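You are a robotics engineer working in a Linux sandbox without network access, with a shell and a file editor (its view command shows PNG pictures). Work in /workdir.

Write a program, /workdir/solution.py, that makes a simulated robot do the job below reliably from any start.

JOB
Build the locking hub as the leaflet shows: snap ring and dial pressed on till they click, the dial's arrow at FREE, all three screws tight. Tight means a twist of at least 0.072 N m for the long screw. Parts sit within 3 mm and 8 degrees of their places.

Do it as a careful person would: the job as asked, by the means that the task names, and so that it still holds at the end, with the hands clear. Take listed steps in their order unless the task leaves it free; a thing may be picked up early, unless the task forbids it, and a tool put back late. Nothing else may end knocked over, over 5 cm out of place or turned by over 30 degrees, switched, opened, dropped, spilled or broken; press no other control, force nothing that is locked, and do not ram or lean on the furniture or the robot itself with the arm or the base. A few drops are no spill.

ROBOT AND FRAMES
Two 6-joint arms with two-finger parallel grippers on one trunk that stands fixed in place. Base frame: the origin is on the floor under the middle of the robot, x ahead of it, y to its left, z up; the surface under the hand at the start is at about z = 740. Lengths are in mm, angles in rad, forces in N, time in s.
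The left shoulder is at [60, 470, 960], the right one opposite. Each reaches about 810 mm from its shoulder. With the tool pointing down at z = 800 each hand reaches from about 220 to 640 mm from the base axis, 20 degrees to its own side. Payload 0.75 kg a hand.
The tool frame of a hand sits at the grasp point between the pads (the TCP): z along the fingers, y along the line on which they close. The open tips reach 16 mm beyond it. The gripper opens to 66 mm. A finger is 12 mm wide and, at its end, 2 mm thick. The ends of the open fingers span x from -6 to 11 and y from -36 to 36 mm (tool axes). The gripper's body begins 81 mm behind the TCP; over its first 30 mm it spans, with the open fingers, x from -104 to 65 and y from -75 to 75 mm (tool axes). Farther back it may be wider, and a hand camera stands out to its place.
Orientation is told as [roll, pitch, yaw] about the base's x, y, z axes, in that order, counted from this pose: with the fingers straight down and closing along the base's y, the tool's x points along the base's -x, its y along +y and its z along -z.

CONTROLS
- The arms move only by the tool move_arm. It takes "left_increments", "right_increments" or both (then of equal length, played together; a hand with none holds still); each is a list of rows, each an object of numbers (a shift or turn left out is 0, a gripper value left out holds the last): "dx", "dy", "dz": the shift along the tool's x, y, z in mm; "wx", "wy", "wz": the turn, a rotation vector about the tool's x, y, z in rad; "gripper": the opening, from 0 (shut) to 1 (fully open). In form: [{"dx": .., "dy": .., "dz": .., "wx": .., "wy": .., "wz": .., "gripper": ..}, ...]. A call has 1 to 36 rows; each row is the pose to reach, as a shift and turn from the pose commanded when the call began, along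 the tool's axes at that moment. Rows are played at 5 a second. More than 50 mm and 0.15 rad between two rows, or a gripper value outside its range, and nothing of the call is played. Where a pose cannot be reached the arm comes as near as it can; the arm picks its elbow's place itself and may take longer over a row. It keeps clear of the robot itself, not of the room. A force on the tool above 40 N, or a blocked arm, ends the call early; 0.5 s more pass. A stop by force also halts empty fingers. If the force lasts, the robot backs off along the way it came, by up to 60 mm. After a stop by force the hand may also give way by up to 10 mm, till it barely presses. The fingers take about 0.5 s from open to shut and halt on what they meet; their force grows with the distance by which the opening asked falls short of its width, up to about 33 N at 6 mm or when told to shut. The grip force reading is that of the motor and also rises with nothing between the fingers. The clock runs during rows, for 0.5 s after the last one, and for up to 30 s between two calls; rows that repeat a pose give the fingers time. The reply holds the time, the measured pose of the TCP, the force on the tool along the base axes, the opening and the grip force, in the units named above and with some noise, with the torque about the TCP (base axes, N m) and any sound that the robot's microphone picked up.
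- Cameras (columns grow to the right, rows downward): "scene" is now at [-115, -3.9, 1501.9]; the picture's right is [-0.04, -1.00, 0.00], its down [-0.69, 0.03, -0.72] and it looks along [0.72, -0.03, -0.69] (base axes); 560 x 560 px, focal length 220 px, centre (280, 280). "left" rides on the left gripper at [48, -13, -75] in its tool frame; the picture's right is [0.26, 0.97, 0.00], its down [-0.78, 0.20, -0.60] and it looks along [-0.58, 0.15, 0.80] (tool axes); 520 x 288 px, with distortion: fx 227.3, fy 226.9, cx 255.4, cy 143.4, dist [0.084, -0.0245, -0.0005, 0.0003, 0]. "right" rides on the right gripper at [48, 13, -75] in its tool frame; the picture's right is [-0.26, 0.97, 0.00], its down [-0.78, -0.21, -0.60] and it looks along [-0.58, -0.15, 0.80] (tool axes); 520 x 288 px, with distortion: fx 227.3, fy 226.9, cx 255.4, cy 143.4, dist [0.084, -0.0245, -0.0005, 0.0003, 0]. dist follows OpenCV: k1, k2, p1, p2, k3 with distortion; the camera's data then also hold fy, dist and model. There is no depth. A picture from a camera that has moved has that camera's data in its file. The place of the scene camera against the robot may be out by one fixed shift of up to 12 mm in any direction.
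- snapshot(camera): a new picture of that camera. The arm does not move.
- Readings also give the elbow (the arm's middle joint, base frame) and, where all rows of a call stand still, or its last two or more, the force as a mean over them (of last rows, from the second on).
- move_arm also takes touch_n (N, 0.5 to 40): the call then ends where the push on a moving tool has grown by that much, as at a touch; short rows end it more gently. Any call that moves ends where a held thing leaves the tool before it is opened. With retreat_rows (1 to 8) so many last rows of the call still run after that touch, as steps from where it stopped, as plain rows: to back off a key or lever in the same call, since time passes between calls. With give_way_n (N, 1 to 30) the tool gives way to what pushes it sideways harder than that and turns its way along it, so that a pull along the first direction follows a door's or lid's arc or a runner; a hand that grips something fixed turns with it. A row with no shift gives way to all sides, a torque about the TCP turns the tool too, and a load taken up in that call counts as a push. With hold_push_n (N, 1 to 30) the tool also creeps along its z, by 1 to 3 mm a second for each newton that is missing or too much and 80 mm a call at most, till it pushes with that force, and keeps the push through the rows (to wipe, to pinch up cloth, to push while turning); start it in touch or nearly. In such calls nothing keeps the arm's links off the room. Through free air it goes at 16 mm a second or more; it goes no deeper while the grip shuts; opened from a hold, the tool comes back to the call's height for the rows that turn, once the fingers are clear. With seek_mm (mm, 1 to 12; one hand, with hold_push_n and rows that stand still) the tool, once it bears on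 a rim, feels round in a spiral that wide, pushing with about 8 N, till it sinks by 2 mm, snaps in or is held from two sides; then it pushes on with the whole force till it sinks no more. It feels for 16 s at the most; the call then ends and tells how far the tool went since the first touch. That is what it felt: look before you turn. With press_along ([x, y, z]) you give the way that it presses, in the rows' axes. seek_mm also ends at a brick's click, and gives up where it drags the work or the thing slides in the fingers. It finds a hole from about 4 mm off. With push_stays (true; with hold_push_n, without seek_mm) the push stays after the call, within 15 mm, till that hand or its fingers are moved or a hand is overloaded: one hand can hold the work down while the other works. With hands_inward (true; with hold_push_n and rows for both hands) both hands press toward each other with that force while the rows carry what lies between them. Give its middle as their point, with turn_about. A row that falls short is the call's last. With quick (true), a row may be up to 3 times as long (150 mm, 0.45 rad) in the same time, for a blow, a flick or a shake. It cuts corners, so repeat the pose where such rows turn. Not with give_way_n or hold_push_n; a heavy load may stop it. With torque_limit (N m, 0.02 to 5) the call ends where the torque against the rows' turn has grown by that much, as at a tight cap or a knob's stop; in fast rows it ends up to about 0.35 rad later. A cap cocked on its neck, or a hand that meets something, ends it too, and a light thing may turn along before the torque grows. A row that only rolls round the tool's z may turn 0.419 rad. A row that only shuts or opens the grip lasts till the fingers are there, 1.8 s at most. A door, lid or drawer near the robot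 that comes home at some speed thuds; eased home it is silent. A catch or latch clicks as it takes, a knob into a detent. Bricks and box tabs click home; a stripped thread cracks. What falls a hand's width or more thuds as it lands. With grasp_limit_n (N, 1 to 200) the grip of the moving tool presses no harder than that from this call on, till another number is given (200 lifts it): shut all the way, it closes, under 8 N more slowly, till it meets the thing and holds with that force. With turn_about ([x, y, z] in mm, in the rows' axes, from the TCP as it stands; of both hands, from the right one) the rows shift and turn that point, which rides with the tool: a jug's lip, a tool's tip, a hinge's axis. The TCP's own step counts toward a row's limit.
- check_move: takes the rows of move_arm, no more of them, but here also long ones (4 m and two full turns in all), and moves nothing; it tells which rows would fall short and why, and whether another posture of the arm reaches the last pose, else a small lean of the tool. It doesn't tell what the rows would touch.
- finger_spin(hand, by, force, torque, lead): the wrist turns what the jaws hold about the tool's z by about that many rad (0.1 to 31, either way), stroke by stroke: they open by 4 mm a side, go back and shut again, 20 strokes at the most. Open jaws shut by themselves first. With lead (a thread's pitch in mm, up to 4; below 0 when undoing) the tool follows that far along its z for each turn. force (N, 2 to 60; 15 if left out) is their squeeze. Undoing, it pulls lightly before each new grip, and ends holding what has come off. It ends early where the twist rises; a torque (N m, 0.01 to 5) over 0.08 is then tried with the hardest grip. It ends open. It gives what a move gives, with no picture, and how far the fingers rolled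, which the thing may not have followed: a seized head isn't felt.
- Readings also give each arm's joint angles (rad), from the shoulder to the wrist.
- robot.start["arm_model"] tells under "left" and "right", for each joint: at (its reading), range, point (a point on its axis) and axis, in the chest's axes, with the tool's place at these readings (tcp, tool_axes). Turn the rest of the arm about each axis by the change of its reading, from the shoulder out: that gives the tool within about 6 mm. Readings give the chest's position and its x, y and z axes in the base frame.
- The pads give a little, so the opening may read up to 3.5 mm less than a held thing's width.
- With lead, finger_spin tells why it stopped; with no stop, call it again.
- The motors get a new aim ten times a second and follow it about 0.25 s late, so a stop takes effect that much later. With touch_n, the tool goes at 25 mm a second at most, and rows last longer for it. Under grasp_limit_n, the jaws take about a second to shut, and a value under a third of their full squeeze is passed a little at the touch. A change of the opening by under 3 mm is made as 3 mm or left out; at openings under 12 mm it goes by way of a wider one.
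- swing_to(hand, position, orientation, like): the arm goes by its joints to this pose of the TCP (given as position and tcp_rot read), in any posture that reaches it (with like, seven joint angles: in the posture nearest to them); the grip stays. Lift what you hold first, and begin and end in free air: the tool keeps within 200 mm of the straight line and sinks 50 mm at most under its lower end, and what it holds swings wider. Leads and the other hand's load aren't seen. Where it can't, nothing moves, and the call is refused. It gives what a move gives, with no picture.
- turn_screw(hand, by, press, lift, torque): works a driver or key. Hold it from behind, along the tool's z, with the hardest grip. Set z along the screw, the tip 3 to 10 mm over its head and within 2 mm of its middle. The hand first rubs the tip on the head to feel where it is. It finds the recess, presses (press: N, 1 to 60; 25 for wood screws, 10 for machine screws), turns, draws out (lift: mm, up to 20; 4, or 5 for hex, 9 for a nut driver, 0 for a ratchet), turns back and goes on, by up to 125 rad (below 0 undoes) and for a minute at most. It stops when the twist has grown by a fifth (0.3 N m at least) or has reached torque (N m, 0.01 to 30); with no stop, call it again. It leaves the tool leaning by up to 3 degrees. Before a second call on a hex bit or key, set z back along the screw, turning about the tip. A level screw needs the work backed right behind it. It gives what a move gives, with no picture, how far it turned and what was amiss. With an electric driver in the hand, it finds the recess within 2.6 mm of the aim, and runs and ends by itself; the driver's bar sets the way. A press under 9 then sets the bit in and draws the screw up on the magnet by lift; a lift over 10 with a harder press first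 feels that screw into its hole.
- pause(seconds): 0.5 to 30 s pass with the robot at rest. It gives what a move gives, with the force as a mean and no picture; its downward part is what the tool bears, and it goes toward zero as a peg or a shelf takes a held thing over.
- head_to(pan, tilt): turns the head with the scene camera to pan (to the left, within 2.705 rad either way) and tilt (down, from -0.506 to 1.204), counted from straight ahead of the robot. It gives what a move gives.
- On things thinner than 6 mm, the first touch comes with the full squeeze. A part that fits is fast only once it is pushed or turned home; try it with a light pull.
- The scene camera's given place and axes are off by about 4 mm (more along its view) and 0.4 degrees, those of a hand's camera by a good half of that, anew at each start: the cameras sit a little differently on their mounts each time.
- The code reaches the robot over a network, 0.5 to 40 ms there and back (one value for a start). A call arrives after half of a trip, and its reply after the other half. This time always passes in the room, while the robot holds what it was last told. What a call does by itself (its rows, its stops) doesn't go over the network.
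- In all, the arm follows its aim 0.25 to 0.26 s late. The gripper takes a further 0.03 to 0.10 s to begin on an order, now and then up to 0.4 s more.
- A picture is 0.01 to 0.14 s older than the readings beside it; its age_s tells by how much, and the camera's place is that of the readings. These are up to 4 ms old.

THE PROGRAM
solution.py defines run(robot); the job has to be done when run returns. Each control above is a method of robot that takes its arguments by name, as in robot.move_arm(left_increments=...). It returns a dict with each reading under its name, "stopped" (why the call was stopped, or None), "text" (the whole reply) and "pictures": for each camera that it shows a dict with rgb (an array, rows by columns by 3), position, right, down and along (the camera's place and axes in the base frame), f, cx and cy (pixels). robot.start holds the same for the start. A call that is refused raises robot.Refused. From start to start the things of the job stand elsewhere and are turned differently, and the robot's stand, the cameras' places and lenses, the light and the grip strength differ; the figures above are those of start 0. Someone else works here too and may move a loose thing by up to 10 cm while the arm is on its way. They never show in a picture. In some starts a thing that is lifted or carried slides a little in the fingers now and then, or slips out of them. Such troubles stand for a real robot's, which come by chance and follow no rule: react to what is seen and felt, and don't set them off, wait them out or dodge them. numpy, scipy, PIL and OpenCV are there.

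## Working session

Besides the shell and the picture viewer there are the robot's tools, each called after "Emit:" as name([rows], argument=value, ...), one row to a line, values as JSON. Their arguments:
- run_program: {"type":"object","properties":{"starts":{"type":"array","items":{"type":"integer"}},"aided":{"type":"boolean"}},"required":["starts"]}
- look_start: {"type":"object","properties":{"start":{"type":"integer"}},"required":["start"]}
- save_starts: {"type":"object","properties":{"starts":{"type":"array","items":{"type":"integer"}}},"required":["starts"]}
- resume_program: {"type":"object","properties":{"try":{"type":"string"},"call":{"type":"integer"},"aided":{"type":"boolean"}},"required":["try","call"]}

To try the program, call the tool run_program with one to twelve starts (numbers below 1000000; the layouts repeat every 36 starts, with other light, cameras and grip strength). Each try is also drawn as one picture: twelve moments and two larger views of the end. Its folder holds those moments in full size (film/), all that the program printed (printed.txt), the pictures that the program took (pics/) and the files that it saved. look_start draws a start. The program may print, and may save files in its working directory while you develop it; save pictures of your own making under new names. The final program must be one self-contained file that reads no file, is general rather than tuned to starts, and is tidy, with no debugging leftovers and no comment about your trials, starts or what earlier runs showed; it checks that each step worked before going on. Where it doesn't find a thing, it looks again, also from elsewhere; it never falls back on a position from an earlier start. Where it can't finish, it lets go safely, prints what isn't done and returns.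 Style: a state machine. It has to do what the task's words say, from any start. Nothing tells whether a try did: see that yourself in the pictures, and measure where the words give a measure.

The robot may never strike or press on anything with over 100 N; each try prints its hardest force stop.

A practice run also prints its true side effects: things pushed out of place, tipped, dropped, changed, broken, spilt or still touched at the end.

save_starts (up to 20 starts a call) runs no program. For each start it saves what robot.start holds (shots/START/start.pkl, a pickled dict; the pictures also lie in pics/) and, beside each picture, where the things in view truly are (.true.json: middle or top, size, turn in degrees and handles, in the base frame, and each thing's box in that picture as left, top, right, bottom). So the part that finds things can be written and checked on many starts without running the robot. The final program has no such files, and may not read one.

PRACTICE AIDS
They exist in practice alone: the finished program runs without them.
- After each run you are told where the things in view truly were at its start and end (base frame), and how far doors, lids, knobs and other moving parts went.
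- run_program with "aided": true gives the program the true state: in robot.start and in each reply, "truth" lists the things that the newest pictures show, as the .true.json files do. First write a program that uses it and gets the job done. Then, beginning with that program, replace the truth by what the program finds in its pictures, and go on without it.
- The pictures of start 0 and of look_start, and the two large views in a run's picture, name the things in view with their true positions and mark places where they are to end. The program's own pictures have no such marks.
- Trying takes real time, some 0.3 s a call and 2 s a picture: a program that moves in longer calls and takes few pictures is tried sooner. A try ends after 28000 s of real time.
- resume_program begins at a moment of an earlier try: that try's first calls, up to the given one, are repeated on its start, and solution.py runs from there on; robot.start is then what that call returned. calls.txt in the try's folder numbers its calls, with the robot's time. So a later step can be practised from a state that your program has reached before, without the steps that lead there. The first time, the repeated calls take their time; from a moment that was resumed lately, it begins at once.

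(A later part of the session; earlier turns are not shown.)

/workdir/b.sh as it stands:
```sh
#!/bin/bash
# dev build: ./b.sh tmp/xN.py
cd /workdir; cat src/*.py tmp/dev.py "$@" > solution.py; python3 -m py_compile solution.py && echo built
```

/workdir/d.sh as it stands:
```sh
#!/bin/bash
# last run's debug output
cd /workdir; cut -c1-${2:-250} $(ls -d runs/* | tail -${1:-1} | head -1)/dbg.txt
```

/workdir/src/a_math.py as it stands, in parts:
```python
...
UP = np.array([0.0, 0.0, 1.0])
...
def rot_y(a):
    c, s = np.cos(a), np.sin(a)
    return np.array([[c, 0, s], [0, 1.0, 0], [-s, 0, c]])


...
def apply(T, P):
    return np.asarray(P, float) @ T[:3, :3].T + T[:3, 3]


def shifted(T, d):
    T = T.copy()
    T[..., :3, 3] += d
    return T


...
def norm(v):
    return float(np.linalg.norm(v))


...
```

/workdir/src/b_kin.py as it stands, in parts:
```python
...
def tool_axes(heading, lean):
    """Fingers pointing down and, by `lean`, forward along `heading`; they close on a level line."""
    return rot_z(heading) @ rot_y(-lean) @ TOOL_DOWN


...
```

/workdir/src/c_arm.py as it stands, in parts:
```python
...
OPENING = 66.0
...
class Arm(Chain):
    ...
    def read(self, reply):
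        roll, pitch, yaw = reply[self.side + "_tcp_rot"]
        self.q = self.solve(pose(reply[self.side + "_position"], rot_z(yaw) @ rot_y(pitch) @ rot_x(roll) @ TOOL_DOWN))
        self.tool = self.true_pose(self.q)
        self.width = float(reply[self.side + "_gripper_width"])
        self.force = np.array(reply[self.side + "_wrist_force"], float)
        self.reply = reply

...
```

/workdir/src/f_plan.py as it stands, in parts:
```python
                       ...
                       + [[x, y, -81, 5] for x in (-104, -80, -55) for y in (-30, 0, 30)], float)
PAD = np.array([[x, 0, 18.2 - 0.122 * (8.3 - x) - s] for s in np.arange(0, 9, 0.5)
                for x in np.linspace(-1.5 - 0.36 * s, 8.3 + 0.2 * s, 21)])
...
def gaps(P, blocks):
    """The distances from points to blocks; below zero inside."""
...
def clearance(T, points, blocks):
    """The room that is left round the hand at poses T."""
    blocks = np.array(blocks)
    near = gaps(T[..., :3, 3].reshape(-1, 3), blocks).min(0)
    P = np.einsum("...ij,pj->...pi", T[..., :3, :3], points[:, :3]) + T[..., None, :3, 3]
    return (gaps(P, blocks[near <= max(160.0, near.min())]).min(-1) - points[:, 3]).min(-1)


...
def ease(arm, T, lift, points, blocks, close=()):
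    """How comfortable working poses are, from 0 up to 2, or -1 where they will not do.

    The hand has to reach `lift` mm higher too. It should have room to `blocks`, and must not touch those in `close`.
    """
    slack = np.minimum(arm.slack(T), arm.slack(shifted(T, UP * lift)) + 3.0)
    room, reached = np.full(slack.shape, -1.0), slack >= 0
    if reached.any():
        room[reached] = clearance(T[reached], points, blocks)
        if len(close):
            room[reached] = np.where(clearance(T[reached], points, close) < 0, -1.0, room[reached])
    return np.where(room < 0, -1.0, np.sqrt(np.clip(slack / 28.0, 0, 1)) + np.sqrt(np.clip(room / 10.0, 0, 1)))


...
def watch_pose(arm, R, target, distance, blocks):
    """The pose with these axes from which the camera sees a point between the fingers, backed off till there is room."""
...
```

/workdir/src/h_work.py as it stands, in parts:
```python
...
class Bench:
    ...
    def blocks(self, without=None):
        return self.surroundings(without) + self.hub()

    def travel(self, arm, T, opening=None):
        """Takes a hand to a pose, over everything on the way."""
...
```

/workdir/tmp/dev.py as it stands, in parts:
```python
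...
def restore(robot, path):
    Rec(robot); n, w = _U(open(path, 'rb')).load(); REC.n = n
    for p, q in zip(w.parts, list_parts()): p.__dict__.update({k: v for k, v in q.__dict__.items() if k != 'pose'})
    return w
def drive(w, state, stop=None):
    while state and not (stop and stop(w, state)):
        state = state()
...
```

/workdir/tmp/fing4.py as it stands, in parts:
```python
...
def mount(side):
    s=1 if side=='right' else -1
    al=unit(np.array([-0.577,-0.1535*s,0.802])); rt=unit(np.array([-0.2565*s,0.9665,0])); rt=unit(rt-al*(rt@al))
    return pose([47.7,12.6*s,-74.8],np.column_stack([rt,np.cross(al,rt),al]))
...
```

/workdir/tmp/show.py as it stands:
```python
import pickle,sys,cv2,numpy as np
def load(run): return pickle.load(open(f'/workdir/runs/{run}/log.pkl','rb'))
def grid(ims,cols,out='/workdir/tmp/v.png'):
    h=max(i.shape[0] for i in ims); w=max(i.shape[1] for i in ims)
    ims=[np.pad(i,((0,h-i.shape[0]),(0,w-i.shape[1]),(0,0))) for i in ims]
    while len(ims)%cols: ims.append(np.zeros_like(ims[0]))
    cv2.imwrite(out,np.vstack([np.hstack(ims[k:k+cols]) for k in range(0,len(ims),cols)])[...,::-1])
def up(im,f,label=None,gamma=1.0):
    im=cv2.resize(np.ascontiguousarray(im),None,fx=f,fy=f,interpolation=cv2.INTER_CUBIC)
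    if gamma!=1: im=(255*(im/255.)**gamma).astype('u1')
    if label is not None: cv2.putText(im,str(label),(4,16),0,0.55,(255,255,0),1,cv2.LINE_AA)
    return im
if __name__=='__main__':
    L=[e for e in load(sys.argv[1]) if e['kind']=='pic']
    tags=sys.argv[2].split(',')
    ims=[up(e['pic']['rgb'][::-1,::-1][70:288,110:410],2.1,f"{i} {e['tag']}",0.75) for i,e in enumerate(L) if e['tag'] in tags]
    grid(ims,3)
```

```bash
cd /workdir && cat src/k_job.py tmp/dev.py
```

```text
# ---------------------------------------------------------------- the job

RESTING = np.array([6.0, 6.0, 3.0, 0.012, 0.012, 0.15])
IN_HAND = np.array([2.5, 0.5, 2.5, 0.02, 0.1, 0.04])
AT_HUB = np.array([1.5, 1.5, 1.2, 0.006, 0.006, 0.006])
STILL = np.array([0.4, 0.4, 0.4, 0.002, 0.002, 0.002])
IN_PLACE = np.array([0.8, 0.8, 0.6, 0.008, 0.008, 0.02])
FINGERTIP = np.array([7.5, 0.0, 18.0])


def keep_turn(part, T, like):
    """Of the poses in which a part looks just as at T, the one that is turned most like another."""
    turn = yaw_of(inv(T) @ like)
    return T @ pose(R=rot_z(turn - wrap(turn, part.period) if part.period else turn))


class Job(Bench):
    """The state machine. Each state is a method that returns the next one."""

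    def __init__(self, robot):
        super().__init__(robot)
        self.part, self.move, self.clicked = None, None, False

    # -- looking

    def stands(self, part):
        """What hides the lower end of a part that stands in something."""
        return [self.holder] if part.shape is SCREW and self.holder else []

    def in_hand(self, arm, pictures, things=(), doubts=(), hiding=()):
        """Fits the held part, with whatever else is given; the first picture is from the holding hand."""
        part, grip = arm.held.part, arm.tool @ pose(PINCH)
        part.pose = arm.tool @ arm.held.pose
        doubts = {**dict(doubts), part: doubt(IN_HAND, part, grip) + doubt([0, 0, 0, 0, 0, 0.05])}
        slides = [(0, 0, 0), (0, 0, 0.12), (0, 0, -0.12), (-1.5, 3, 0), (1.5, -3, 0)]
        fits = [Fit([*things, part], pictures, doubts, starts={part: grip @ twist([x, 0, z, 0, a, 0]) @ inv(grip) @ part.pose},
                    riding={part: pictures[0]}, hiding=hiding) for x, z, a in slides]
        fit = max(fits, key=lambda fit: fit.score(part) + fit.score())
        held = keep_turn(part, arm.mount @ fit.between(pictures[0], part), arm.held.pose)
        say('  hand pics', [p.index for p in pictures], 'part', np.array([fit.score(part, p) for p in pictures]), 'hub', np.array([[fit.score(t, p) for p in pictures] for t in things]).ravel(), 'w', arm.width, 'slid', np.round(untwist(inv(arm.held.pose) @ held) * DEG, 1))
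        note(fit)
        arm.held.pose, part.pose = held, None
        return fit

    def stereo(self, arm):
        """Pictures of the hub from both hands, what it is known by, the doubts about all these, and the rest of it."""
        pictures, (marks, rest) = [arm.look(), self.other(arm).look(arm)], self.landmarks()
        doubts = {mark: doubt(IN_PLACE) for mark in marks[1:]}
        doubts.update({picture: doubt(sigmas, picture, self.base.pose) for picture, sigmas in zip(pictures, (AT_HUB, STILL))})
        return pictures, marks, doubts, rest

    def adopt(self, arm, fit, pictures, marks):
        """Takes over what a fit tells of the cameras' places and of the parts on the hub."""
        for hand, picture in zip((arm, self.other(arm)), pictures):
            hand.set_trim(fit.poses[picture] @ inv(picture.pose) @ hand.trim)
        for mark in marks:
            mark.pose = fit.poses[mark]

    def watch(self, arm, target):
        """Brings the other hand to where it sees this one at work, and lets it find the hub."""
        eye = self.other(arm)
        self.travel(eye, self.post(arm, target), OPENING)
        held = [Thing(arm.held.part.shape, arm.tool @ arm.held.pose)] if arm.held else []
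        camera = self.locate(eye, eye.look(arm), eye.q, 14, [6, 6, 6, 0.03, 0.03, 0.03], held)
        if camera is None:
            raise Trouble("the hub is not seen from the side")
        self.calibrate()
        eye.set_trim(camera @ inv(eye.tool @ eye.mount))

    def sight(self, arm):
        """Measures the held part against the hub, and tells how far it is from its way in."""
        pictures, marks, doubts, rest = self.stereo(arm)
        fit = self.in_hand(arm, pictures, marks, doubts, rest)
        self.adopt(arm, fit, pictures, marks)
        off = untwist(inv(self.goal(self.part, 0, self.move.turn)) @ arm.tool @ arm.held.pose)
        say('    off', np.round(off * DEG, 1), 'cams', *[np.round(untwist(inv(self.base.pose) @ fit.poses[p] @ inv(p.pose) @ self.base.pose) * DEG, 1) for p in pictures], truth_of(self, self.part, arm.tool @ arm.held.pose))
        return off

    # -- states

    def choose(self):
        self.part = next((part for part in self.parts if part not in self.fitted), None)
        self.clicked = False
        mark_point(self, 'c%d' % len(self.fitted))
        return self.plan if self.part else self.finish

    def plan(self):
        self.move = self.route(self.part)
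        say('PLAN', self.part.name, self.move.arm.side, 'worth %.2f' % self.move.worth, 'lean %.2f' % np.arccos(-self.move.grip[2, 2]), 'heading', round(np.degrees(yaw_of(self.move.grip @ pose(R=TOOL_DOWN)))), 'turn', round(np.degrees(self.move.turn)), None if self.move.spot is None else self.move.spot[:2, 3])
        if self.move.worth < -1:
            raise Trouble("no hand can take the " + self.part.name)
        return self.pick

    def pick(self):
        """Looks at the part from beside and from just over it, takes it and lifts it."""
        part, arm, grip = self.part, self.move.arm, self.move.grip
        self.use(arm)
        T, top, blocks = part.pose @ grip, apply(part.pose, [0, 0, 0.8 * part.height]), self.blocks()
        views = [watch_pose(arm, T[:3, :3], top + side * T[:3, 1], 135 + part.radius, blocks) for side in (50, -50)]
        self.travel(arm, max(views, key=lambda view: min(arm.slack(view), 10) - view[2, 3]), OPENING)
        first = arm.look()
        score, found = spot(part.shape, [first], [part.pose], 20, RESTING, hiding=self.stands(part))
        say('  first pic', first.index, 'score %.2f' % score, np.round(untwist(inv(part.pose) @ keep_turn(part, found, part.pose)) * DEG, 1), truth_of(self, part, found))
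        note_pose(first, part.shape, found)
        if score < SEEN:
            raise Trouble("the %s is not where it was" % part.name)
        part.pose = keep_turn(part, found, part.pose)
        self.travel(arm, shifted(part.pose @ grip, UP * (part.height - part.low + 16)))
        second = arm.look()
        fit = Fit([part], [first, second], {part: doubt(RESTING * [0.5, 0.5, 1, 1, 1, 0.6]), first: doubt(STILL, first, part.pose)},
                  (6, 4, 2), hiding=self.stands(part))
        say('  second pic', second.index, 'score', np.array([fit.score(first), fit.score(second)]), np.round(untwist(inv(part.pose) @ fit.poses[part]) * DEG, 1), fit.poses[part][:3, 3])
        note(fit)
        part.pose = keep_turn(part, fit.poses[part], part.pose)
        T = part.pose @ grip
        arm.grip(part.opening, 1)
        way = arm.approach(T, PINCH, 1.2, 6.0, 17.0)
        arm.follow([way(height) for height in (4, 2, 0)])
        say('  miss', arm.miss(T, PINCH))
        arm.grip(0, grasp_limit_n=part.squeeze)
        say('  width', arm.width, 'force', arm.reply[arm.side + '_finger_force'])
        if abs(arm.width - part.span + 1.0) > 3.5:
            raise Trouble("the fingers missed the " + part.name)
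        held, pinch = inv(arm.tool) @ part.pose, [0, 0, part.low + 2]
        held[1, 3] += apply(inv(grip), pinch)[1] - apply(held, pinch)[1]
        lift, arm.held, part.pose = self.lift(part), Hold(part, held, arm.width), None
        arm.rise(lift)
        self.in_hand(arm, [arm.look()])
        return self.insert if self.move.spot is None else self.set_down

    def let_go(self, arm):
        """Opens the fingers round the held part, and takes the hand off it."""
        part = arm.held.part
        arm.relax()
        part.pose, arm.held = arm.tool @ arm.held.pose, None
        arm.grip(min(arm.width + 6, OPENING), 3)
        arm.rise(part.height - part.low + 14)

    def set_down(self):
        """Stands the part on the table, to be taken anew."""
        arm, part = self.move.arm, self.part
        place = self.move.spot @ pose(R=rot_z(self.move.turn))
        self.travel(arm, shifted(place, UP * 18) @ inv(arm.held.pose))
        self.in_hand(arm, [arm.look()])
        arm.sink(place @ inv(arm.held.pose), arm.held.pose[:3, 3], -8.0, 3.0)
        self.let_go(arm)
        part.pose = pose([*part.pose[:2, 3], TABLE], rot_z(yaw_of(part.pose)))
        return self.plan

    def insert(self):
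        """Lines the held part up with its mate, enters it and lowers it."""
        arm, part, turn = self.move.arm, self.part, self.move.turn
        mark_point(self, 'h%d' % len(self.fitted))

        def tool_at(height):
            return self.goal(part, height, turn) @ inv(arm.held.pose)

        self.travel(arm, tool_at(part.entry + 13))
        self.watch(arm, self.goal(part, part.entry)[:3, 3])
        self.sight(arm)
        for _ in range(7):
            tip = arm.held.pose[:3, 3]
            way = arm.approach(tool_at(part.entry), tip, 0.55)
            depth = min(4.5, part.entry - part.free)
            arm.follow([way(height) for height in np.linspace(3, -depth - 0.5, 5)[1:]], free=False)
            say('    stroke', arm.miss(tool_at(part.entry), tip) @ rot_z(arm.azimuth(arm.tool[:3, 3])))
            arm.sink(tool_at(part.entry), tip, 1.5 - depth, 3.0)
            off = self.sight(arm)
            if off[2] < part.entry - depth + 2.7 and norm(off[:2]) < (4.0 if part.shape is SPRING else 1.7) and norm(off[3:5]) < 0.12:
                break
        else:
            raise Trouble("the %s does not go in" % part.name)
        arm.sink(tool_at(0), arm.held.pose[:3, 3], part.free, part.push)
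        mark_point(self, 'i%d' % len(self.fitted))
        self.let_go(arm)
        return self.inspect

    def inspect(self):
        """Measures how the part sits on the hub, and decides what it still needs."""
        arm, part = self.move.arm, self.part
        home = self.goal(part, part.seat, self.move.turn)
        top = apply(home, [0, 0, part.height])
        self.travel(arm, watch_pose(arm, arm.tool[:3, :3], top, 140 + part.radius, self.blocks()), OPENING)
        pictures, marks, doubts, rest = self.stereo(arm)
        part.pose = home
        doubts[part] = doubt([2, 2, 12, 0.1, 0.1, 0.1])
        fits = [Fit([*marks, part], pictures, doubts, starts={part: shifted(home, UP * z)}, hiding=rest)
                for z in np.arange(0, part.entry - part.seat + 3, 3.0)[:9]]
        fit = max(fits, key=lambda fit: fit.score(part) + fit.score())
        note(fit)
        self.adopt(arm, fit, pictures, marks)
        part.pose = keep_turn(part, fit.poses[part], home)
        off = untwist(inv(home) @ part.pose)
        say('  inspect pics', [p.index for p in pictures], 'part', np.array([fit.score(part, p) for p in pictures]), 'hub', np.array([[fit.score(t, p) for p in pictures] for t in marks]).ravel(), 'off', np.round(off * DEG, 1), truth_of(self, part, part.pose))
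        mark_point(self, 'n%d' % len(self.fitted))
        return self.judge(off)

    def judge(self, off):
        part = self.part
        if part.shape is SCREW:
            return self.tighten
        if part.shape in (SNAP_RING, DIAL) and not self.clicked or off[2] > 1.5 and part.shape is PIN and not self.clicked:
            return self.press
        self.fitted.append(part)
        return self.choose

    def press(self):
        """Presses the part home with the fingertips."""
        arm, part = self.move.arm, self.part
        R = arm.tool[:3, :3]
        T = pose(apply(part.pose, [0, 0, part.height]) - R @ FINGERTIP, R)
        self.travel(arm, shifted(T, UP * 16), 20.0 if part.shape is SNAP_RING else 0.0)
        way = arm.approach(T, FINGERTIP, 0.6)
        arm.follow([way(height) for height in (1.5, 0, -1.5)], free=False)
        for force in np.linspace(8, part.force, 6):
            stopped = arm.press(shifted(T, UP * (arm.miss(T, FINGERTIP)[2] - 1.0)), FINGERTIP, -UP * force, rows=2)
            say('    poke %.0f' % force, arm.miss(T, FINGERTIP) @ rot_z(arm.azimuth(T[:3, 3])), 'F', np.round(arm.force @ rot_z(arm.azimuth(T[:3, 3]))), extra(arm.reply)[:80])
            if "snap" in arm.reply["text"] or "click" in arm.reply["text"] or stopped:
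                break
        self.clicked = True
        arm.relax()
        arm.rise(20)
        return self.inspect

    def tighten(self):
        return None

    def finish(self):
        for arm in self.arms:
            self.park(arm)
        return None


import pickle as _pk, time as _time, os, copy
np.set_printoptions(precision=2, suppress=True, linewidth=220)
DEG = np.array([1, 1, 1, 57.3, 57.3, 57.3])
class Rec:
    """dev wrapper: counts calls, keeps replies"""
    def __init__(s, robot, n=0):
        s._r = robot; s.n = n; s.start = robot.start; s.Refused = robot.Refused; s.truth = robot.start.get('truth') or []; s.t = 0; s.last = None
        global REC; REC = s
    def __getattr__(s, name):
        if name.startswith('_'): raise AttributeError(name)
        f = getattr(s._r, name)
        def call(**kw):
            r = f(**kw); s.n += 1; s.last = r; s.t = r.get('t', s.t)
            if r.get('truth'): s.truth = r['truth']
            if r.get('stopped'): say('  [%d] STOPPED: %s' % (s.n, r['stopped'][:150]))
            if name != 'snapshot' and 'heard' in r['text']: say('  [%d] HEARD: %s' % (s.n, extra(r)[:100]))
            return r
        return call
def extra(r):
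    skip = ('t:', 'left_', 'right_', 'chest', 'head pan', 'right joints', 'left joints', 'stops so far')
    return ' | '.join(l for l in r['text'].split('\n') if not l.startswith(skip))
_out = open('dbg.txt', 'w'); _t0 = _time.time()
def say(*a):
    print(*a, file=_out); _out.flush()
PICS = []
_look = Arm.look
def look(self, *others):
    p = _look(self, *others); r = REC.last
    p.index = len(PICS); PICS.append(0)
    with open('pics.pkl', 'ab') as f:
        _pk.dump(dict(side=self.side, pic=r['pictures'][self.side], place=p.pose.copy(), tool=self.tool.copy(), q=self.q.copy(), width=self.width,
                      truth=r.get('truth'), call=REC.n, mount=self.mount.copy(), blocked=np.packbits(p.blocked)), f)
    return p
Arm.look = look
def shape_name(sh): return next((k for k, v in globals().items() if v is sh), None)
def note(fit):
    with open('fits2.pkl', 'ab') as f:
        for p in fit.poses:
            if isinstance(p, Picture):
                shown = {t for (q, t) in fit.matches if q is p}
                _pk.dump((p.index, fit.poses[p], [(shape_name(t.shape), T, t in shown) for t, T in fit.poses.items() if not isinstance(t, Picture)]), f)
def note_pose(p, shape, T):
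    with open('fits2.pkl', 'ab') as f: _pk.dump((p.index, p.pose, [(shape_name(shape), T, True)]), f)
_follow = Arm.follow
def follow(self, path, opening=None, free=True, **o):
    q0 = self.q.copy(); r = _follow(self, path, opening, free, **o)
    with open('moves.pkl', 'ab') as f:
        _pk.dump(dict(side=self.side, q0=q0, goal=path[-1], q=self.q.copy(), way=self.way.copy(), n=len(path), free=free, stop=r, force=self.force, call=REC.n,
                      err=self.tool[:3, 3] - self.true_pose(path[-1])[:3, 3], cmd=self.command.copy()), f)
    return r
Arm.follow = follow
BASES = {0:(497,-68),1:(440,142),2:(447,82),3:(497,-22),4:(497,-15),5:(490,-22),6:(555,37),7:(482,132),8:(444,35),9:(552,35),10:(502,87),11:(500,82),12:(447,-65),13:(505,-72)}
def tpose(t):
    return pose([*t['centre'][:2], t['foot_top_z'][0]], rot_z(np.radians(t['yaw']) + np.pi / 2))
def truth_of(w, part, T):
    ts = sorted([t for t in REC.truth if t['name'] == part.name], key=lambda t: norm(np.array(t['centre'][:2]) - T[:2, 3]))[:1]
    return ' '.join('TRUE %d %d z%d..%d yaw %d tilt %d' % (*t['centre'][:2], *t['foot_top_z'], t['yaw'] + 90, t['tilt']) for t in ts)
def note_truth(w, truth):
    seen = {}
    for t in truth:
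        n = t['name']
        if n in ('gear board', 'long screw holder', 'screwdriver holder', 'stubby screwdriver'): w.fx[n] = t
        else: seen.setdefault(n, []).append(t)
    for n, ts in seen.items():
        for t in ts:
            ps = [p for p in w.parts if p.name == n]
            if any(p.pose is not None and norm(p.pose[:2, 3] - t['centre'][:2]) < 20 for p in ps): continue
            for p in ps:
                if p.pose is None: p.pose = tpose(t); break
    F = []
    for n, t in w.fx.items():
        T = pose(t['centre'], rot_z(np.radians(t['yaw'])))
        if n == 'gear board': F += [block(T, 752, half=(100, 75))]
        elif n == 'long screw holder':
            F += [block(T, 792, half=(70, 15)), block(T, 750, half=(70, 30))]
            w.holder = Thing(Shape(tubes=[tube(17, 0, 52, centre=(x, 0)) for x in range(-56, 57, 8)]), pose([*t['centre'][:2], TABLE], T[:3, :3]))
        elif n == 'screwdriver holder': F += [block(T, 780, half=(25, 25))]
        else: F += [block(T, t['foot_top_z'][1], 22)]
    w.fixtures = F
class _P(_pk.Pickler):
    def persistent_id(s, o):
        if isinstance(o, Rec): return ('rec',)
        if isinstance(o, Shape) and shape_name(o): return ('g', shape_name(o))
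        if isinstance(o, type) and globals().get(o.__name__) is o and o.__module__ == Job.__module__: return ('g', o.__name__)
class _U(_pk.Unpickler):
    def persistent_load(s, i): return REC if i[0] == 'rec' else globals()[i[1]]
def mark_point(w, tag):
    with open('ck_%s.pkl' % tag, 'wb') as f: _P(f).dump((REC.n, w))
    say('== %s call %d t %.0f real %.0f' % (tag, REC.n, REC.t, _time.time() - _t0))
def restore(robot, path):
    Rec(robot); n, w = _U(open(path, 'rb')).load(); REC.n = n
    for p, q in zip(w.parts, list_parts()): p.__dict__.update({k: v for k, v in q.__dict__.items() if k != 'pose'})
    return w
def drive(w, state, stop=None):
    while state and not (stop and stop(w, state)):
        state = state()
def aided_start(robot, layout):
    robot = Rec(robot); w = Job(robot); w.fx = {}
    for arm in w.arms: sc, arm.mount = fit_mount(robot.start['pictures'][arm.side], arm.sign, arm.width); say('mount', round(sc, 2))
    note_truth(w, robot.start['truth'])
    w.base.pose = pose([*BASES[layout], FLANGE])
    for arm in w.arms:
        w.use(arm)
        for k, (turn, lean, distance) in enumerate([(0.0, 0.0, 215), (0.0, 0.6, 150), (-0.8, 0.3, 150), (0.8, 0.3, 150), (0.0, 0.6, 240)]):
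            views = viewpoints(arm, w.base.pose[:3, 3], distance, w.blocks())
            w.travel(arm, min(views, key=lambda v: abs(v[0] - turn) + 2 * abs(v[1] - lean))[2], OPENING)
            w.locate(arm, arm.look(), arm.q, 14 if k else 45, [6, 6, 6, .04, .04, .04] if k else [15, 15, 15, .08, .08, .1]); note_truth(w, robot.truth)
            w.calibrate()
    w.park(w.arms[1]); robot.snapshot(camera='scene'); note_truth(w, robot.truth)
    bx = w.base.pose[0, 3]
    w.bare = np.array([[x, y, TABLE] for x in np.arange(bx - 200, bx + 60, 15) for y in range(-450, 451, 15)]); w.margin = w.bare[:, 0] - (bx - 240)
    return w
```

Emit:
run_program(starts=[9], aided=true)

```text
start 9: the program crashed; ended at 123 s after 80 calls; force stops 0; side effects: none; picture: runs/031_start9/film.png
truly, at the start (base frame, mm): dowel pin middle [529.0, 403.0, 753.0], turned 177.0 degrees; dowel pin middle [682.0, 215.0, 753.0], turned 69.0 degrees; bronze thrust washer middle [436.0, 285.0, 766.0], turned -92.0 degrees; drive gear middle [412.0, 28.0, 750.0], turned -52.0 degrees; return spring middle [472.0, 133.0, 753.0], turned 32.0 degrees; hub body middle [451.0, -184.0, 757.0], turned -75.0 degrees; clutch ring middle [405.0, -306.0, 747.0], turned 58.0 degrees; nylon cam middle [590.0, -383.0, 753.0], turned 74.0 degrees; hub cover middle [661.0, -126.0, 750.0], turned 86.0 degrees; snap ring middle [429.0, 216.0, 767.0], turned -92.0 degrees; long screw middle [597.0, 320.0, 784.0], turned -85.0 degrees; long screw middle [601.0, 280.0, 784.0], turned -85.0 degrees; long screw middle [604.0, 240.0, 784.0], turned -85.0 degrees; hub dial middle [519.0, -293.0, 752.0], turned -135.0 degrees; gear board middle [470.0, 274.0, 753.0], turned -92.0 degrees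; long screw holder middle [601.0, 280.0, 766.0], turned -85.0 degrees
truly, at the end (base frame, mm): dowel pin middle [682.0, 215.0, 753.0], turned 69.0 degrees; bronze thrust washer middle [436.0, 285.0, 766.0], turned -92.0 degrees; drive gear middle [412.0, 28.0, 750.0], turned -52.0 degrees; return spring middle [472.0, 133.0, 753.0], turned 32.0 degrees; hub body middle [451.0, -184.0, 757.0], turned -75.0 degrees; clutch ring middle [405.0, -306.0, 747.0], turned 58.0 degrees; nylon cam middle [590.0, -383.0, 753.0], turned 74.0 degrees; hub cover middle [661.0, -126.0, 750.0], turned 86.0 degrees; snap ring middle [429.0, 216.0, 767.0], turned -92.0 degrees; long screw middle [597.0, 320.0, 784.0], turned -85.0 degrees; long screw middle [601.0, 280.0, 784.0], turned -85.0 degrees; long screw middle [604.0, 240.0, 784.0], turned -85.0 degrees; hub dial middle [519.0, -293.0, 752.0], turned -135.0 degrees; long screw holder middle [601.0, 280.0, 766.0], turned -85.0 degrees; gear board middle [470.0, 274.0, 753.0], turned -92.0 degrees; hub leaflet middle [876.0, -2.0, 873.0], turned -95.0 degrees
Traceback (most recent call last):
  File "solution.py", line 1474, in run
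    drive(w,w.choose,lambda w,s:len(w.fitted)>=8)
    ~~~~~^^^^^^^^^^^^^^^^^^^^^^^^^^^^^^^^^^^^^^^^
  File "solution.py", line 1455, in drive
    state = state()
  File "solution.py", line 1232, in pick
    raise Trouble("the %s is not where it was" % part.name)
<run_path>.Trouble: the dowel pin is not where it was
```

```bash
cd /workdir && ./d.sh 1 330
```

```text
mount 1.0
mount 0.98
  hub left pic 0 score 0.92 [-3.43  7.59 -6.    3.53 -0.86 -0.38]
  calibrated 1 rms 5.21 [ 0.06 -0.38 -0.59  1.49 -1.3   0.52  0.69 -1.09  0.49] [ 0. -0.  0.  0.  0. -0. -0. -0. -0.] [552.  35.]
  hub left pic 1 score 0.81 [-5.83 -7.87 -0.81  0.98 -0.67 -1.13]
  calibrated 2 rms 0.62 [-1.07 -0.1  -0.63  5.26 -2.03 -1.11  2.7   4.37  1.45] [-0. -0. -0.  0. -0. -0.  0.  0.  0.] [552.  35.]
  hub left pic 2 score 0.85 [-0.54  0.25  0.84 -0.07  0.04 -0.21]
  calibrated 3 rms 0.82 [-0.98 -0.02 -0.4   5.2  -2.37 -0.9   3.18  4.49  2.22] [-0. -0. -0. -0.  0.  0. -0.  0. -0.] [552.  35.]
  hub left pic 3 score 0.84 [-0.53 -0.42  0.   -0.09 -0.18 -0.04]
  calibrated 4 rms 0.84 [-1.21 -0.17 -0.3   5.21 -2.18 -1.13  2.74  3.24  1.83] [ 0. -0.  0. -0. -0.  0.  0. -0. -0.] [552.  35.]
  hub left pic 4 score 0.86 [ 1.01  0.63 -1.79 -0.09 -0.05  0.1 ]
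  calibrated 5 rms 1.10 [-1.34  0.5  -0.49  5.07 -2.67 -1.22  1.48  2.69  5.11] [-0. -0. -0. -0.  0. -0. -0. -0.  0.] [552.  35.]
  hub right pic 5 score 0.89 [-8.77  0.78  2.    4.9   2.93 -4.74]
  calibrated 6 rms 4.59 [-1.34  0.5  -0.49  5.07 -2.67 -1.22  1.47  2.69  5.11] [ 0.35  0.41 -0.06 -3.25 -0.28 -3.23  5.93  3.48 -0.48] [552.  35.]
  hub right pic 6 score 0.83 [ 3.81 -4.17 -0.28  3.26  1.36 -2.84]
  calibrated 7 rms 0.97 [-1.34  0.5  -0.49  5.07 -2.67 -1.22  1.48  2.69  5.11] [ 1.71  0.18  0.36 -8.42  1.95 -5.04  8.58  8.42  2.77] [552.  35.]
  hub right pic 7 score 0.84 [ 0.9   0.4   1.3  -0.15 -0.22 -0.12]
  calibrated 8 rms 0.97 [-1.34  0.5  -0.49  5.07 -2.67 -1.22  1.47  2.69  5.11] [ 1.83  1.66 -0.83 -8.26  1.57 -4.97  8.05  6.16  7.28] [552.  35.]
  hub right pic 8 score 0.82 [-1.17 -0.5   0.2   0.31  0.31  0.4 ]
  calibrated 9 rms 1.14 [-1.34  0.5  -0.49  5.07 -2.67 -1.22  1.47  2.69  5.11] [ 1.46  1.6  -0.47 -8.25  1.22 -5.21  6.65  8.08  7.95] [552.  35.]
  hub right pic 9 score 0.87 [ 1.22  1.52 -0.25  0.12  0.03 -0.11]
  calibrated 10 rms 1.20 [-1.34  0.5  -0.49  5.07 -2.67 -1.22  1.48  2.69  5.11] [ 1.52  0.95  0.55 -8.24  0.86 -5.19  7.66  8.45  7.3 ] [552.  35.]
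== c0 call 24 t 46 real 43
PLAN dowel pin left worth 2.18 lean 0.48 heading -50 turn 0 None
  first pic 10 score 0.85 [ 1.4  8.1 -0.2  0.1 -0.   0. ] TRUE 529 403 z740..766 yaw 267 tilt 0
  second pic 11 score [0.8  0.76] [-2.7  0.4  2.4  0.1 -0.  -3.8] [537.59 403.8  742.28]
   approach 2 [0.8  0.83 1.49]
  miss [0.44 0.15 0.23]
  width 6.5 force 28.5
  hand pics [12] part [0.85] hub [] w 6.5 slid [-0.6  0.5  0.9  1.8  1.9 -0. ]
== h0 call 36 t 63 real 58
  post right [ 78.07   0.8    0.75 225.  ]
  hub right pic 13 score 0.86 [-0.13  0.67  1.06  0.6  -0.03 -0.03]
  calibrated 11 rms 1.20 [-1.34  0.5  -0.49  5.07 -2.67 -1.22  1.47  2.69  5.11] [ 1.69  1.14  0.73 -8.45  0.49 -4.93  8.27  7.86  8.75] [552.  35.]
  hand pics [14, 15] part [0.86 0.63] hub [0.7  0.83] w 6.5 slid [ 0.9 -1.1 -0.7 -0.1  0.1  0. ]
    off [-1.1  0.1  6.2  1.1 -0.2 -0.2] cams [ 0.1  0.5 -2.2  0.1 -0.1  0.1] [ 0.9  0.6  1.5 -0.  -0.1  0.1] TRUE 570 62 z775..801 yaw -1 tilt 2
   approach 1 [-0.05  0.27 -0.5 ]
    stroke [ 0.58  0.41 -3.33]
  hand pics [16, 17] part [0.68 0.92] hub [0.74 0.83] w 6.5 slid [-1.   0.9  0.6  0.6  1.   0. ]
    off [ 0.2  0.  -0.8  0.5  1.2  0.2] cams [ 0.5 -0.8  2.  -0.1 -0.1 -0. ] [ 0.4 -0.4 -0.8  0.  -0.   0. ] TRUE 572 62 z768..794 yaw -1 tilt 2
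   approach 0 [-0.05  0.33 -0.94]
    stroke [ 0.61  0.16 -0.39]
    push 0 [ 3.17 -0.62 -2.07] F [ 6. -0.  3.] w 6.5 
    push 3 [ 2.95 -0.62 -2.72] F [9. 1. 6.] w 6.5 
  hand pics [18, 19] part [0.79 0.66] hub [0.75 0.84] w 6.5 slid [-1.8  1.8  1.   1.8  1.8  0. ]
    off [ 0.3 -0.6 -2.   1.6  1.4  0.2] cams [ 0.2 -0.1 -0.2 -0.   0.   0. ] [ 0.3  0.2 -0.2 -0.  -0.   0. ] TRUE 572 61 z766..793 yaw -2 tilt 6
    push 0 [ 1.06 -0.44 -2.93] F [ 9. -1. -0.] w 6.5 
    push 3 [ 1.01 -0.38 -2.78] F [14. -0. -2.] w 6.5 
    push 6 [ 0.64 -0.28 -2.8 ] F [14.  1.  1.] w 6.5 
    push 9 [ 0.33 -0.55 -2.98] F [12.  0.  3.] w 6.5 
    push 12 [-0.48 -0.24 -3.38] F [3. 0. 6.] w 6.5 
== i0 call 57 t 93 real 104
  inspect pics [20, 21] part [0.9  0.78] hub [0.79 0.83] off [-0.1 -0.2  7.2  0.4  0.2 -0. ] TRUE 571 62 z765..791 yaw -3 tilt 1
== n0 call 63 t 99 real 110
   approach 0 [0.03 0.2  0.54]
    poke 8 [ 0.85  0.53 -0.66] F [ 0.  0. 10.] 
    poke 12 [ 0.43  1.01 -2.8 ] F [-1. -0. 13.] 
    poke 17 [-0.08  2.22 -4.55] F [ 0.  1. 19.] 
    poke 21 [ 0.21  2.42 -4.6 ] F [-4.  0. 22.] 
    poke 26 [-0.11  2.17 -4.91] F [ 1. -0. 26.] 
    poke 30 [-0.95  1.28 -6.34] F [-7. -1. 32.] 
  inspect pics [22, 23] part [0.89 0.64] hub [0.79 0.83] off [ 0.1  0.3  1.1 -0.9 -1.3 -0. ] TRUE 571 62 z759..786 yaw -3 tilt 5
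== n0 call 77 t 114 real 129
== c1 call 77 t 114 real 129
PLAN dowel pin left worth 1.42 lean 0.60 heading -160 turn 120 None
  first pic 24 score 0.46 [-13.1  -2.3  -0.7   0.    0.   -0. ] TRUE 682 215 z740..766 yaw 159 tilt 0
```

```bash
cd /workdir && python3 tmp/fv.py - 24,10,22,23 && cat tmp/fv.py tmp/env.py
```

```text
# view fits of a run: fv.py run idx,... [crop] [-n] [cols]
exec(open('/workdir/tmp/env.py').read())
run=rundir(sys.argv[1]); P=stream(run+'/pics.pkl'); F=stream(run+'/fits2.pkl') if glob.glob(run+'/fits2.pkl') else []
idx=[int(x) for x in sys.argv[2].split(',')]
crop=int(sys.argv[3]) if len(sys.argv)>3 else 200; ims=[]; cols=4 if len(idx)>6 or len(idx)==4 else 3
def pic(e):
    p=Picture(e['pic'],e['place']); p.blocked=np.unpackbits(e['blocked'])[:p.blocked.size].reshape(p.blocked.shape); return p
for i in idx:
    p=pic(P[i]); fs=[f for f in F if f[0]==i]
    if fs:
        _,place,ts=fs[-1]; ts=[t for t in ts if t[0]]; shown=[(globals()[n],T) for n,T,s in ts if s] or [(globals()[ts[0][0]],ts[0][1])]
        c=apply(shown[-1][1],[0,0,50 if shown[-1][0] is SCREW else 8])
        ims.append(overlay(p,shown,crop,1320//cols,c,i,'-n' not in sys.argv,place,[(globals()[n],T) for n,T,s in ts if not s]))
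    else: ims.append(overlay(p,[],crop,1320//cols,apply(P[i]['tool'],[0,0,25]),i))
grid(ims,cols)
import sys,glob,time; sys.path.insert(0,'/workdir/tmp')
from show import *
for f in sorted(glob.glob('/workdir/src/*.py')): exec(compile(open(f).read(),f,'exec'))
np.set_printoptions(precision=2,suppress=True,linewidth=190)
DEG=np.array([1,1,1,57.3,57.3,57.3])
_c={}
def stream(path):
    if path in _c: return _c[path]
    out=[]
    with open(path,'rb') as f:
        while True:
            try: out.append(pickle.load(f))
            except EOFError: _c[path]=out; return out
def last_run(k=-1): return sorted(glob.glob('/workdir/runs/*'))[k]
def rundir(n):
    if n=='-': return last_run()
    return sorted(glob.glob('/workdir/runs/%03d_*'%int(n)))[0] if str(n).isdigit() else '/workdir/runs/'+n
def mk(e,block=True,other=None):
    p=Picture(e['pic'],e['place'])
    for x in [e]*block+[other]*(other is not None):
        for H in FINGER_HULLS:
            for V in on_fingers(H,x['width']): p.cover(apply(x['tool'],V))
    return p
def overlay(p,things,crop=150,k=440,centre=None,label=None,dots=True,place=None,hiding=(),flip=True):
    """things: [(shape, pose)]"""
    z=k/crop; keep=p.pose
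    if place is not None: p.pose=place
    im=cv2.resize((255*(p.rgb/255)**.7).astype('u1'),None,fx=z,fy=z,interpolation=cv2.INTER_CUBIC)
    ts=[Thing(*t) for t in things]
    if dots and ts:
        f=Fit(ts,[p],{},(),hiding=[Thing(*t) for t in hiding])
        for t in ts:
            E=f.visible(t,p,list(f.poses.keys()-{p}))
            if not len(E): continue
            T=f.between(p,t); m=Match(p,T,E,2); uv=p.pixels(apply(T,E[:,:3]))
            for (u,v),o in zip((uv+.5)*z-.5,p.clear(uv)):
                if o: cv2.circle(im,(int(round(u)),int(round(v))),1,(0,255,255),-1)
            uv=p.pixels(apply(T,m.points))
            for (u,v),d in zip((uv+.5)*z-.5,np.linalg.norm(uv-m.targets,axis=1)):
                if d<1: cv2.circle(im,(int(round(u)),int(round(v))),1,(255,0,255),-1)
    c=(p.project(apply(things[-1][1],[0,0,8]) if centre is None else centre)*z).astype(int); p.pose=keep
    x0=int(np.clip(c[0]-k//2,0,max(0,im.shape[1]-k))); y0=int(np.clip(c[1]-k//2,0,max(0,im.shape[0]-k)))
    im=im[y0:y0+k,x0:x0+k]
    im=(im[::-1,::-1] if flip else im).copy()
    if label is not None: cv2.putText(im,str(label),(4,16),0,0.55,(255,255,0),1,cv2.LINE_AA)
    return im
def tune(score,x,step=0.3,rounds=3,between=None):
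    x=np.array(x,float)
    for r in range(rounds):
        if between: between(x)
        base=score(x)
        for k in range(len(x)):
            for d in (step,-step):
                moved=False
                while True:
                    y=x.copy(); y[k]+=d; v=score(y)
                    if v>base+2e-4: x,base,moved=y,v,True
                    else: break
                if moved: break
        step*=0.6
    print('dims',x,'score %.3f'%base); return x
```

View /workdir/tmp/v.png

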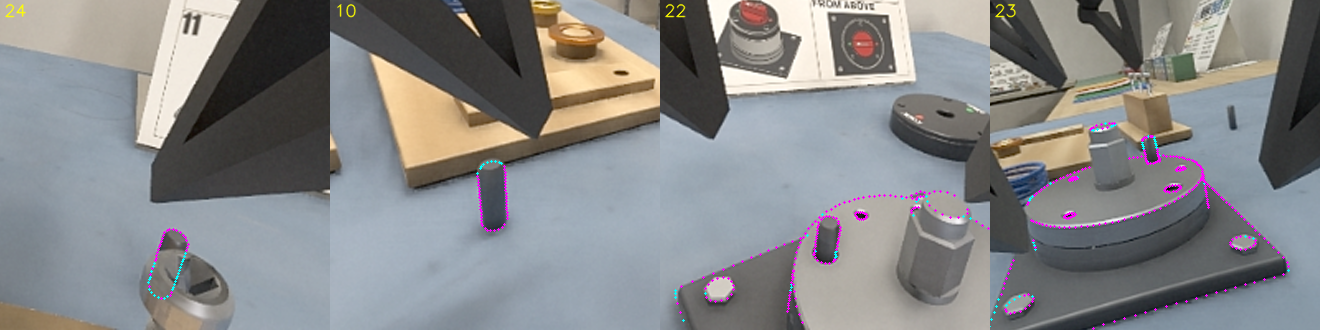

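```bash
cd /workdir && python3 - <<'E'
import re
p='src/f_plan.py'; s=open(p).read()
s=s.replace('''PAD = np.array(''','''SIGHT_LINE = np.array([[48 - 45 * t, y * (1 - t), -75 + 89 * t, 2.0] for t in np.arange(0.15, 0.8, 0.08) for y in (-13, 13)])
PAD = np.array(''')
s=s.replace('''    The hand has to reach `lift` mm higher too. It should have room to `blocks`, and must not touch those in `close`.
    """
    slack = np.minimum(arm.slack(T), arm.slack(shifted(T, UP * lift)) + 3.0)
    room, reached = np.full(slack.shape, -1.0), slack >= 0
    if reached.any():
        room[reached] = clearance(T[reached], points, blocks)
        if len(close):
            room[reached] = np.where(clearance(T[reached], points, close) < 0, -1.0, room[reached])
    return np.where(room < 0, -1.0, np.sqrt(np.clip(slack / 28.0, 0, 1)) + np.sqrt(np.clip(room / 10.0, 0, 1)))
''','''    The hand has to reach `lift` mm higher too. It should have room to `blocks`, and a clear view past them,
    and must not touch those in `close`.
    """
    slack = np.minimum(arm.slack(T), arm.slack(shifted(T, UP * lift)) + 3.0)
    value, reached = np.full(slack.shape, -1.0), slack >= 0
    if reached.any():
        T = T[reached]
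        room = np.where(clearance(T, points, close) < 0, -1.0, clearance(T, points, blocks))
        comfort = np.sqrt(np.clip(slack[reached] / 28.0, 0, 1)) + np.sqrt(np.clip(room / 10.0, 0, 1))
        value[reached] = np.where(room < 0, -1.0, comfort * np.where(clearance(T, SIGHT_LINE, blocks) < 0, 0.6, 1.0))
    return value


def in_view(arm, T, target, blocks):
    """Whether the camera of a hand at pose T sees a point past the blocks."""
    ray = apply(T, arm.mount[:3, 3]) - target
    return gaps(target + ray * np.linspace(12 / norm(ray), 1, 40)[:, None], blocks).min() > 2
''')
open(p,'w').write(s)
p='src/k_job.py'; s=open(p).read()
s=s.replace('''        views = [watch_pose(arm, T[:3, :3], top + side * T[:3, 1], 135 + part.radius, blocks) for side in (50, -50)]
        self.travel(arm, max(views, key=lambda view: min(arm.slack(view), 10) - view[2, 3]), OPENING)
''','''        views = [watch_pose(arm, T[:3, :3] @ rot_y(nod), top + side * T[:3, 1], 135 + part.radius, blocks)
                 for nod in (0, -0.3) for side in (50, -50)]
        self.travel(arm, max(views, key=lambda view: 10 * min(arm.slack(view), 2) - view[2, 3]
                             + 200 * in_view(arm, view, apply(part.pose, [0, 0, 0.4 * part.height]), self.blocks(part))), OPENING)
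''')
open(p,'w').write(s)
E
cat > tmp/t.py <<'E'
exec(open('/workdir/tmp/env.py').read())
print(tool_axes(0,0.5)@rot_y(-0.3)-tool_axes(0,0.2)); print(tool_axes(0,0.5)@rot_y(0.3)-tool_axes(0,0.2))
E
python3 tmp/t.py
cat > tmp/x.py <<'E'
def run(robot):
    w=restore(robot,'/workdir/runs/031_start9/ck_c1.pkl')
    drive(w,w.choose,lambda w,s:len(w.fitted)>=8)
E
```

```text
[[ 0.28  0.    0.52]
 [ 0.    0.    0.  ]
 [-0.52  0.    0.28]]
[[ 0.  0. -0.]
 [ 0.  0.  0.]
 [ 0.  0.  0.]]
```

```bash
cd /workdir && sed -i 's/for nod in (0, -0.3)/for nod in (0, 0.3)/' src/k_job.py && ./b.sh tmp/x.py
```

```text
built
```

Emit:
resume_program(try="031_start9", call=77, aided=true)

```text
start 9: the program crashed; ended at 506 s after 284 calls; force stops 1, the hardest at 40 N; side effects: none; picture: runs/032_start9/film.png
truly, at the start (base frame, mm): dowel pin middle [529.0, 403.0, 753.0], turned 177.0 degrees; dowel pin middle [682.0, 215.0, 753.0], turned 69.0 degrees; bronze thrust washer middle [436.0, 285.0, 766.0], turned -92.0 degrees; drive gear middle [412.0, 28.0, 750.0], turned -52.0 degrees; return spring middle [472.0, 133.0, 753.0], turned 32.0 degrees; hub body middle [451.0, -184.0, 757.0], turned -75.0 degrees; clutch ring middle [405.0, -306.0, 747.0], turned 58.0 degrees; nylon cam middle [590.0, -383.0, 753.0], turned 74.0 degrees; hub cover middle [661.0, -126.0, 750.0], turned 86.0 degrees; snap ring middle [429.0, 216.0, 767.0], turned -92.0 degrees; long screw middle [597.0, 320.0, 784.0], turned -85.0 degrees; long screw middle [601.0, 280.0, 784.0], turned -85.0 degrees; long screw middle [604.0, 240.0, 784.0], turned -85.0 degrees; hub dial middle [519.0, -293.0, 752.0], turned -135.0 degrees; gear board middle [470.0, 274.0,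 753.0], turned -92.0 degrees; long screw holder middle [601.0, 280.0, 766.0], turned -85.0 degrees
truly, at the end (base frame, mm): drive gear middle [545.0, 35.0, 784.0], turned -90.0 degrees; return spring middle [545.0, 36.0, 783.0], turned -90.0 degrees; hub body middle [545.0, 35.0, 787.0], turned -89.0 degrees; clutch ring middle [565.0, -55.0, 752.0], turned 96.0 degrees; nylon cam middle [590.0, -383.0, 753.0], turned 74.0 degrees; hub cover middle [661.0, -126.0, 750.0], turned 86.0 degrees; snap ring middle [545.0, 35.0, 798.0], turned -80.0 degrees; hub dial middle [519.0, -293.0, 752.0], turned -135.0 degrees; stubby screwdriver middle [639.0, -283.0, 794.0], turned -83.0 degrees; screwdriver holder middle [637.0, -279.0, 760.0], turned -77.0 degrees; gear board middle [471.0, 274.0, 753.0], turned -92.0 degrees; hub leaflet middle [876.0, -2.0, 873.0], turned -95.0 degrees; long screw holder middle [601.0, 280.0, 766.0], turned -85.0 degrees
Traceback (most recent call last):
  File "solution.py", line 1485, in run
    drive(w,w.choose,lambda w,s:len(w.fitted)>=8)
    ~~~~~^^^^^^^^^^^^^^^^^^^^^^^^^^^^^^^^^^^^^^^^
  File "solution.py", line 1466, in drive
    state = state()
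  File "solution.py", line 1295, in insert
    self.travel(arm, tool_at(part.entry + 13))
    ~~~~~~~~~~~^^^^^^^^^^^^^^^^^^^^^^^^^^^^^^^
  File "solution.py", line 1010, in travel
    raise Trouble("the hand was stopped on its way")
<run_path>.Trouble: the hand was stopped on its way
```

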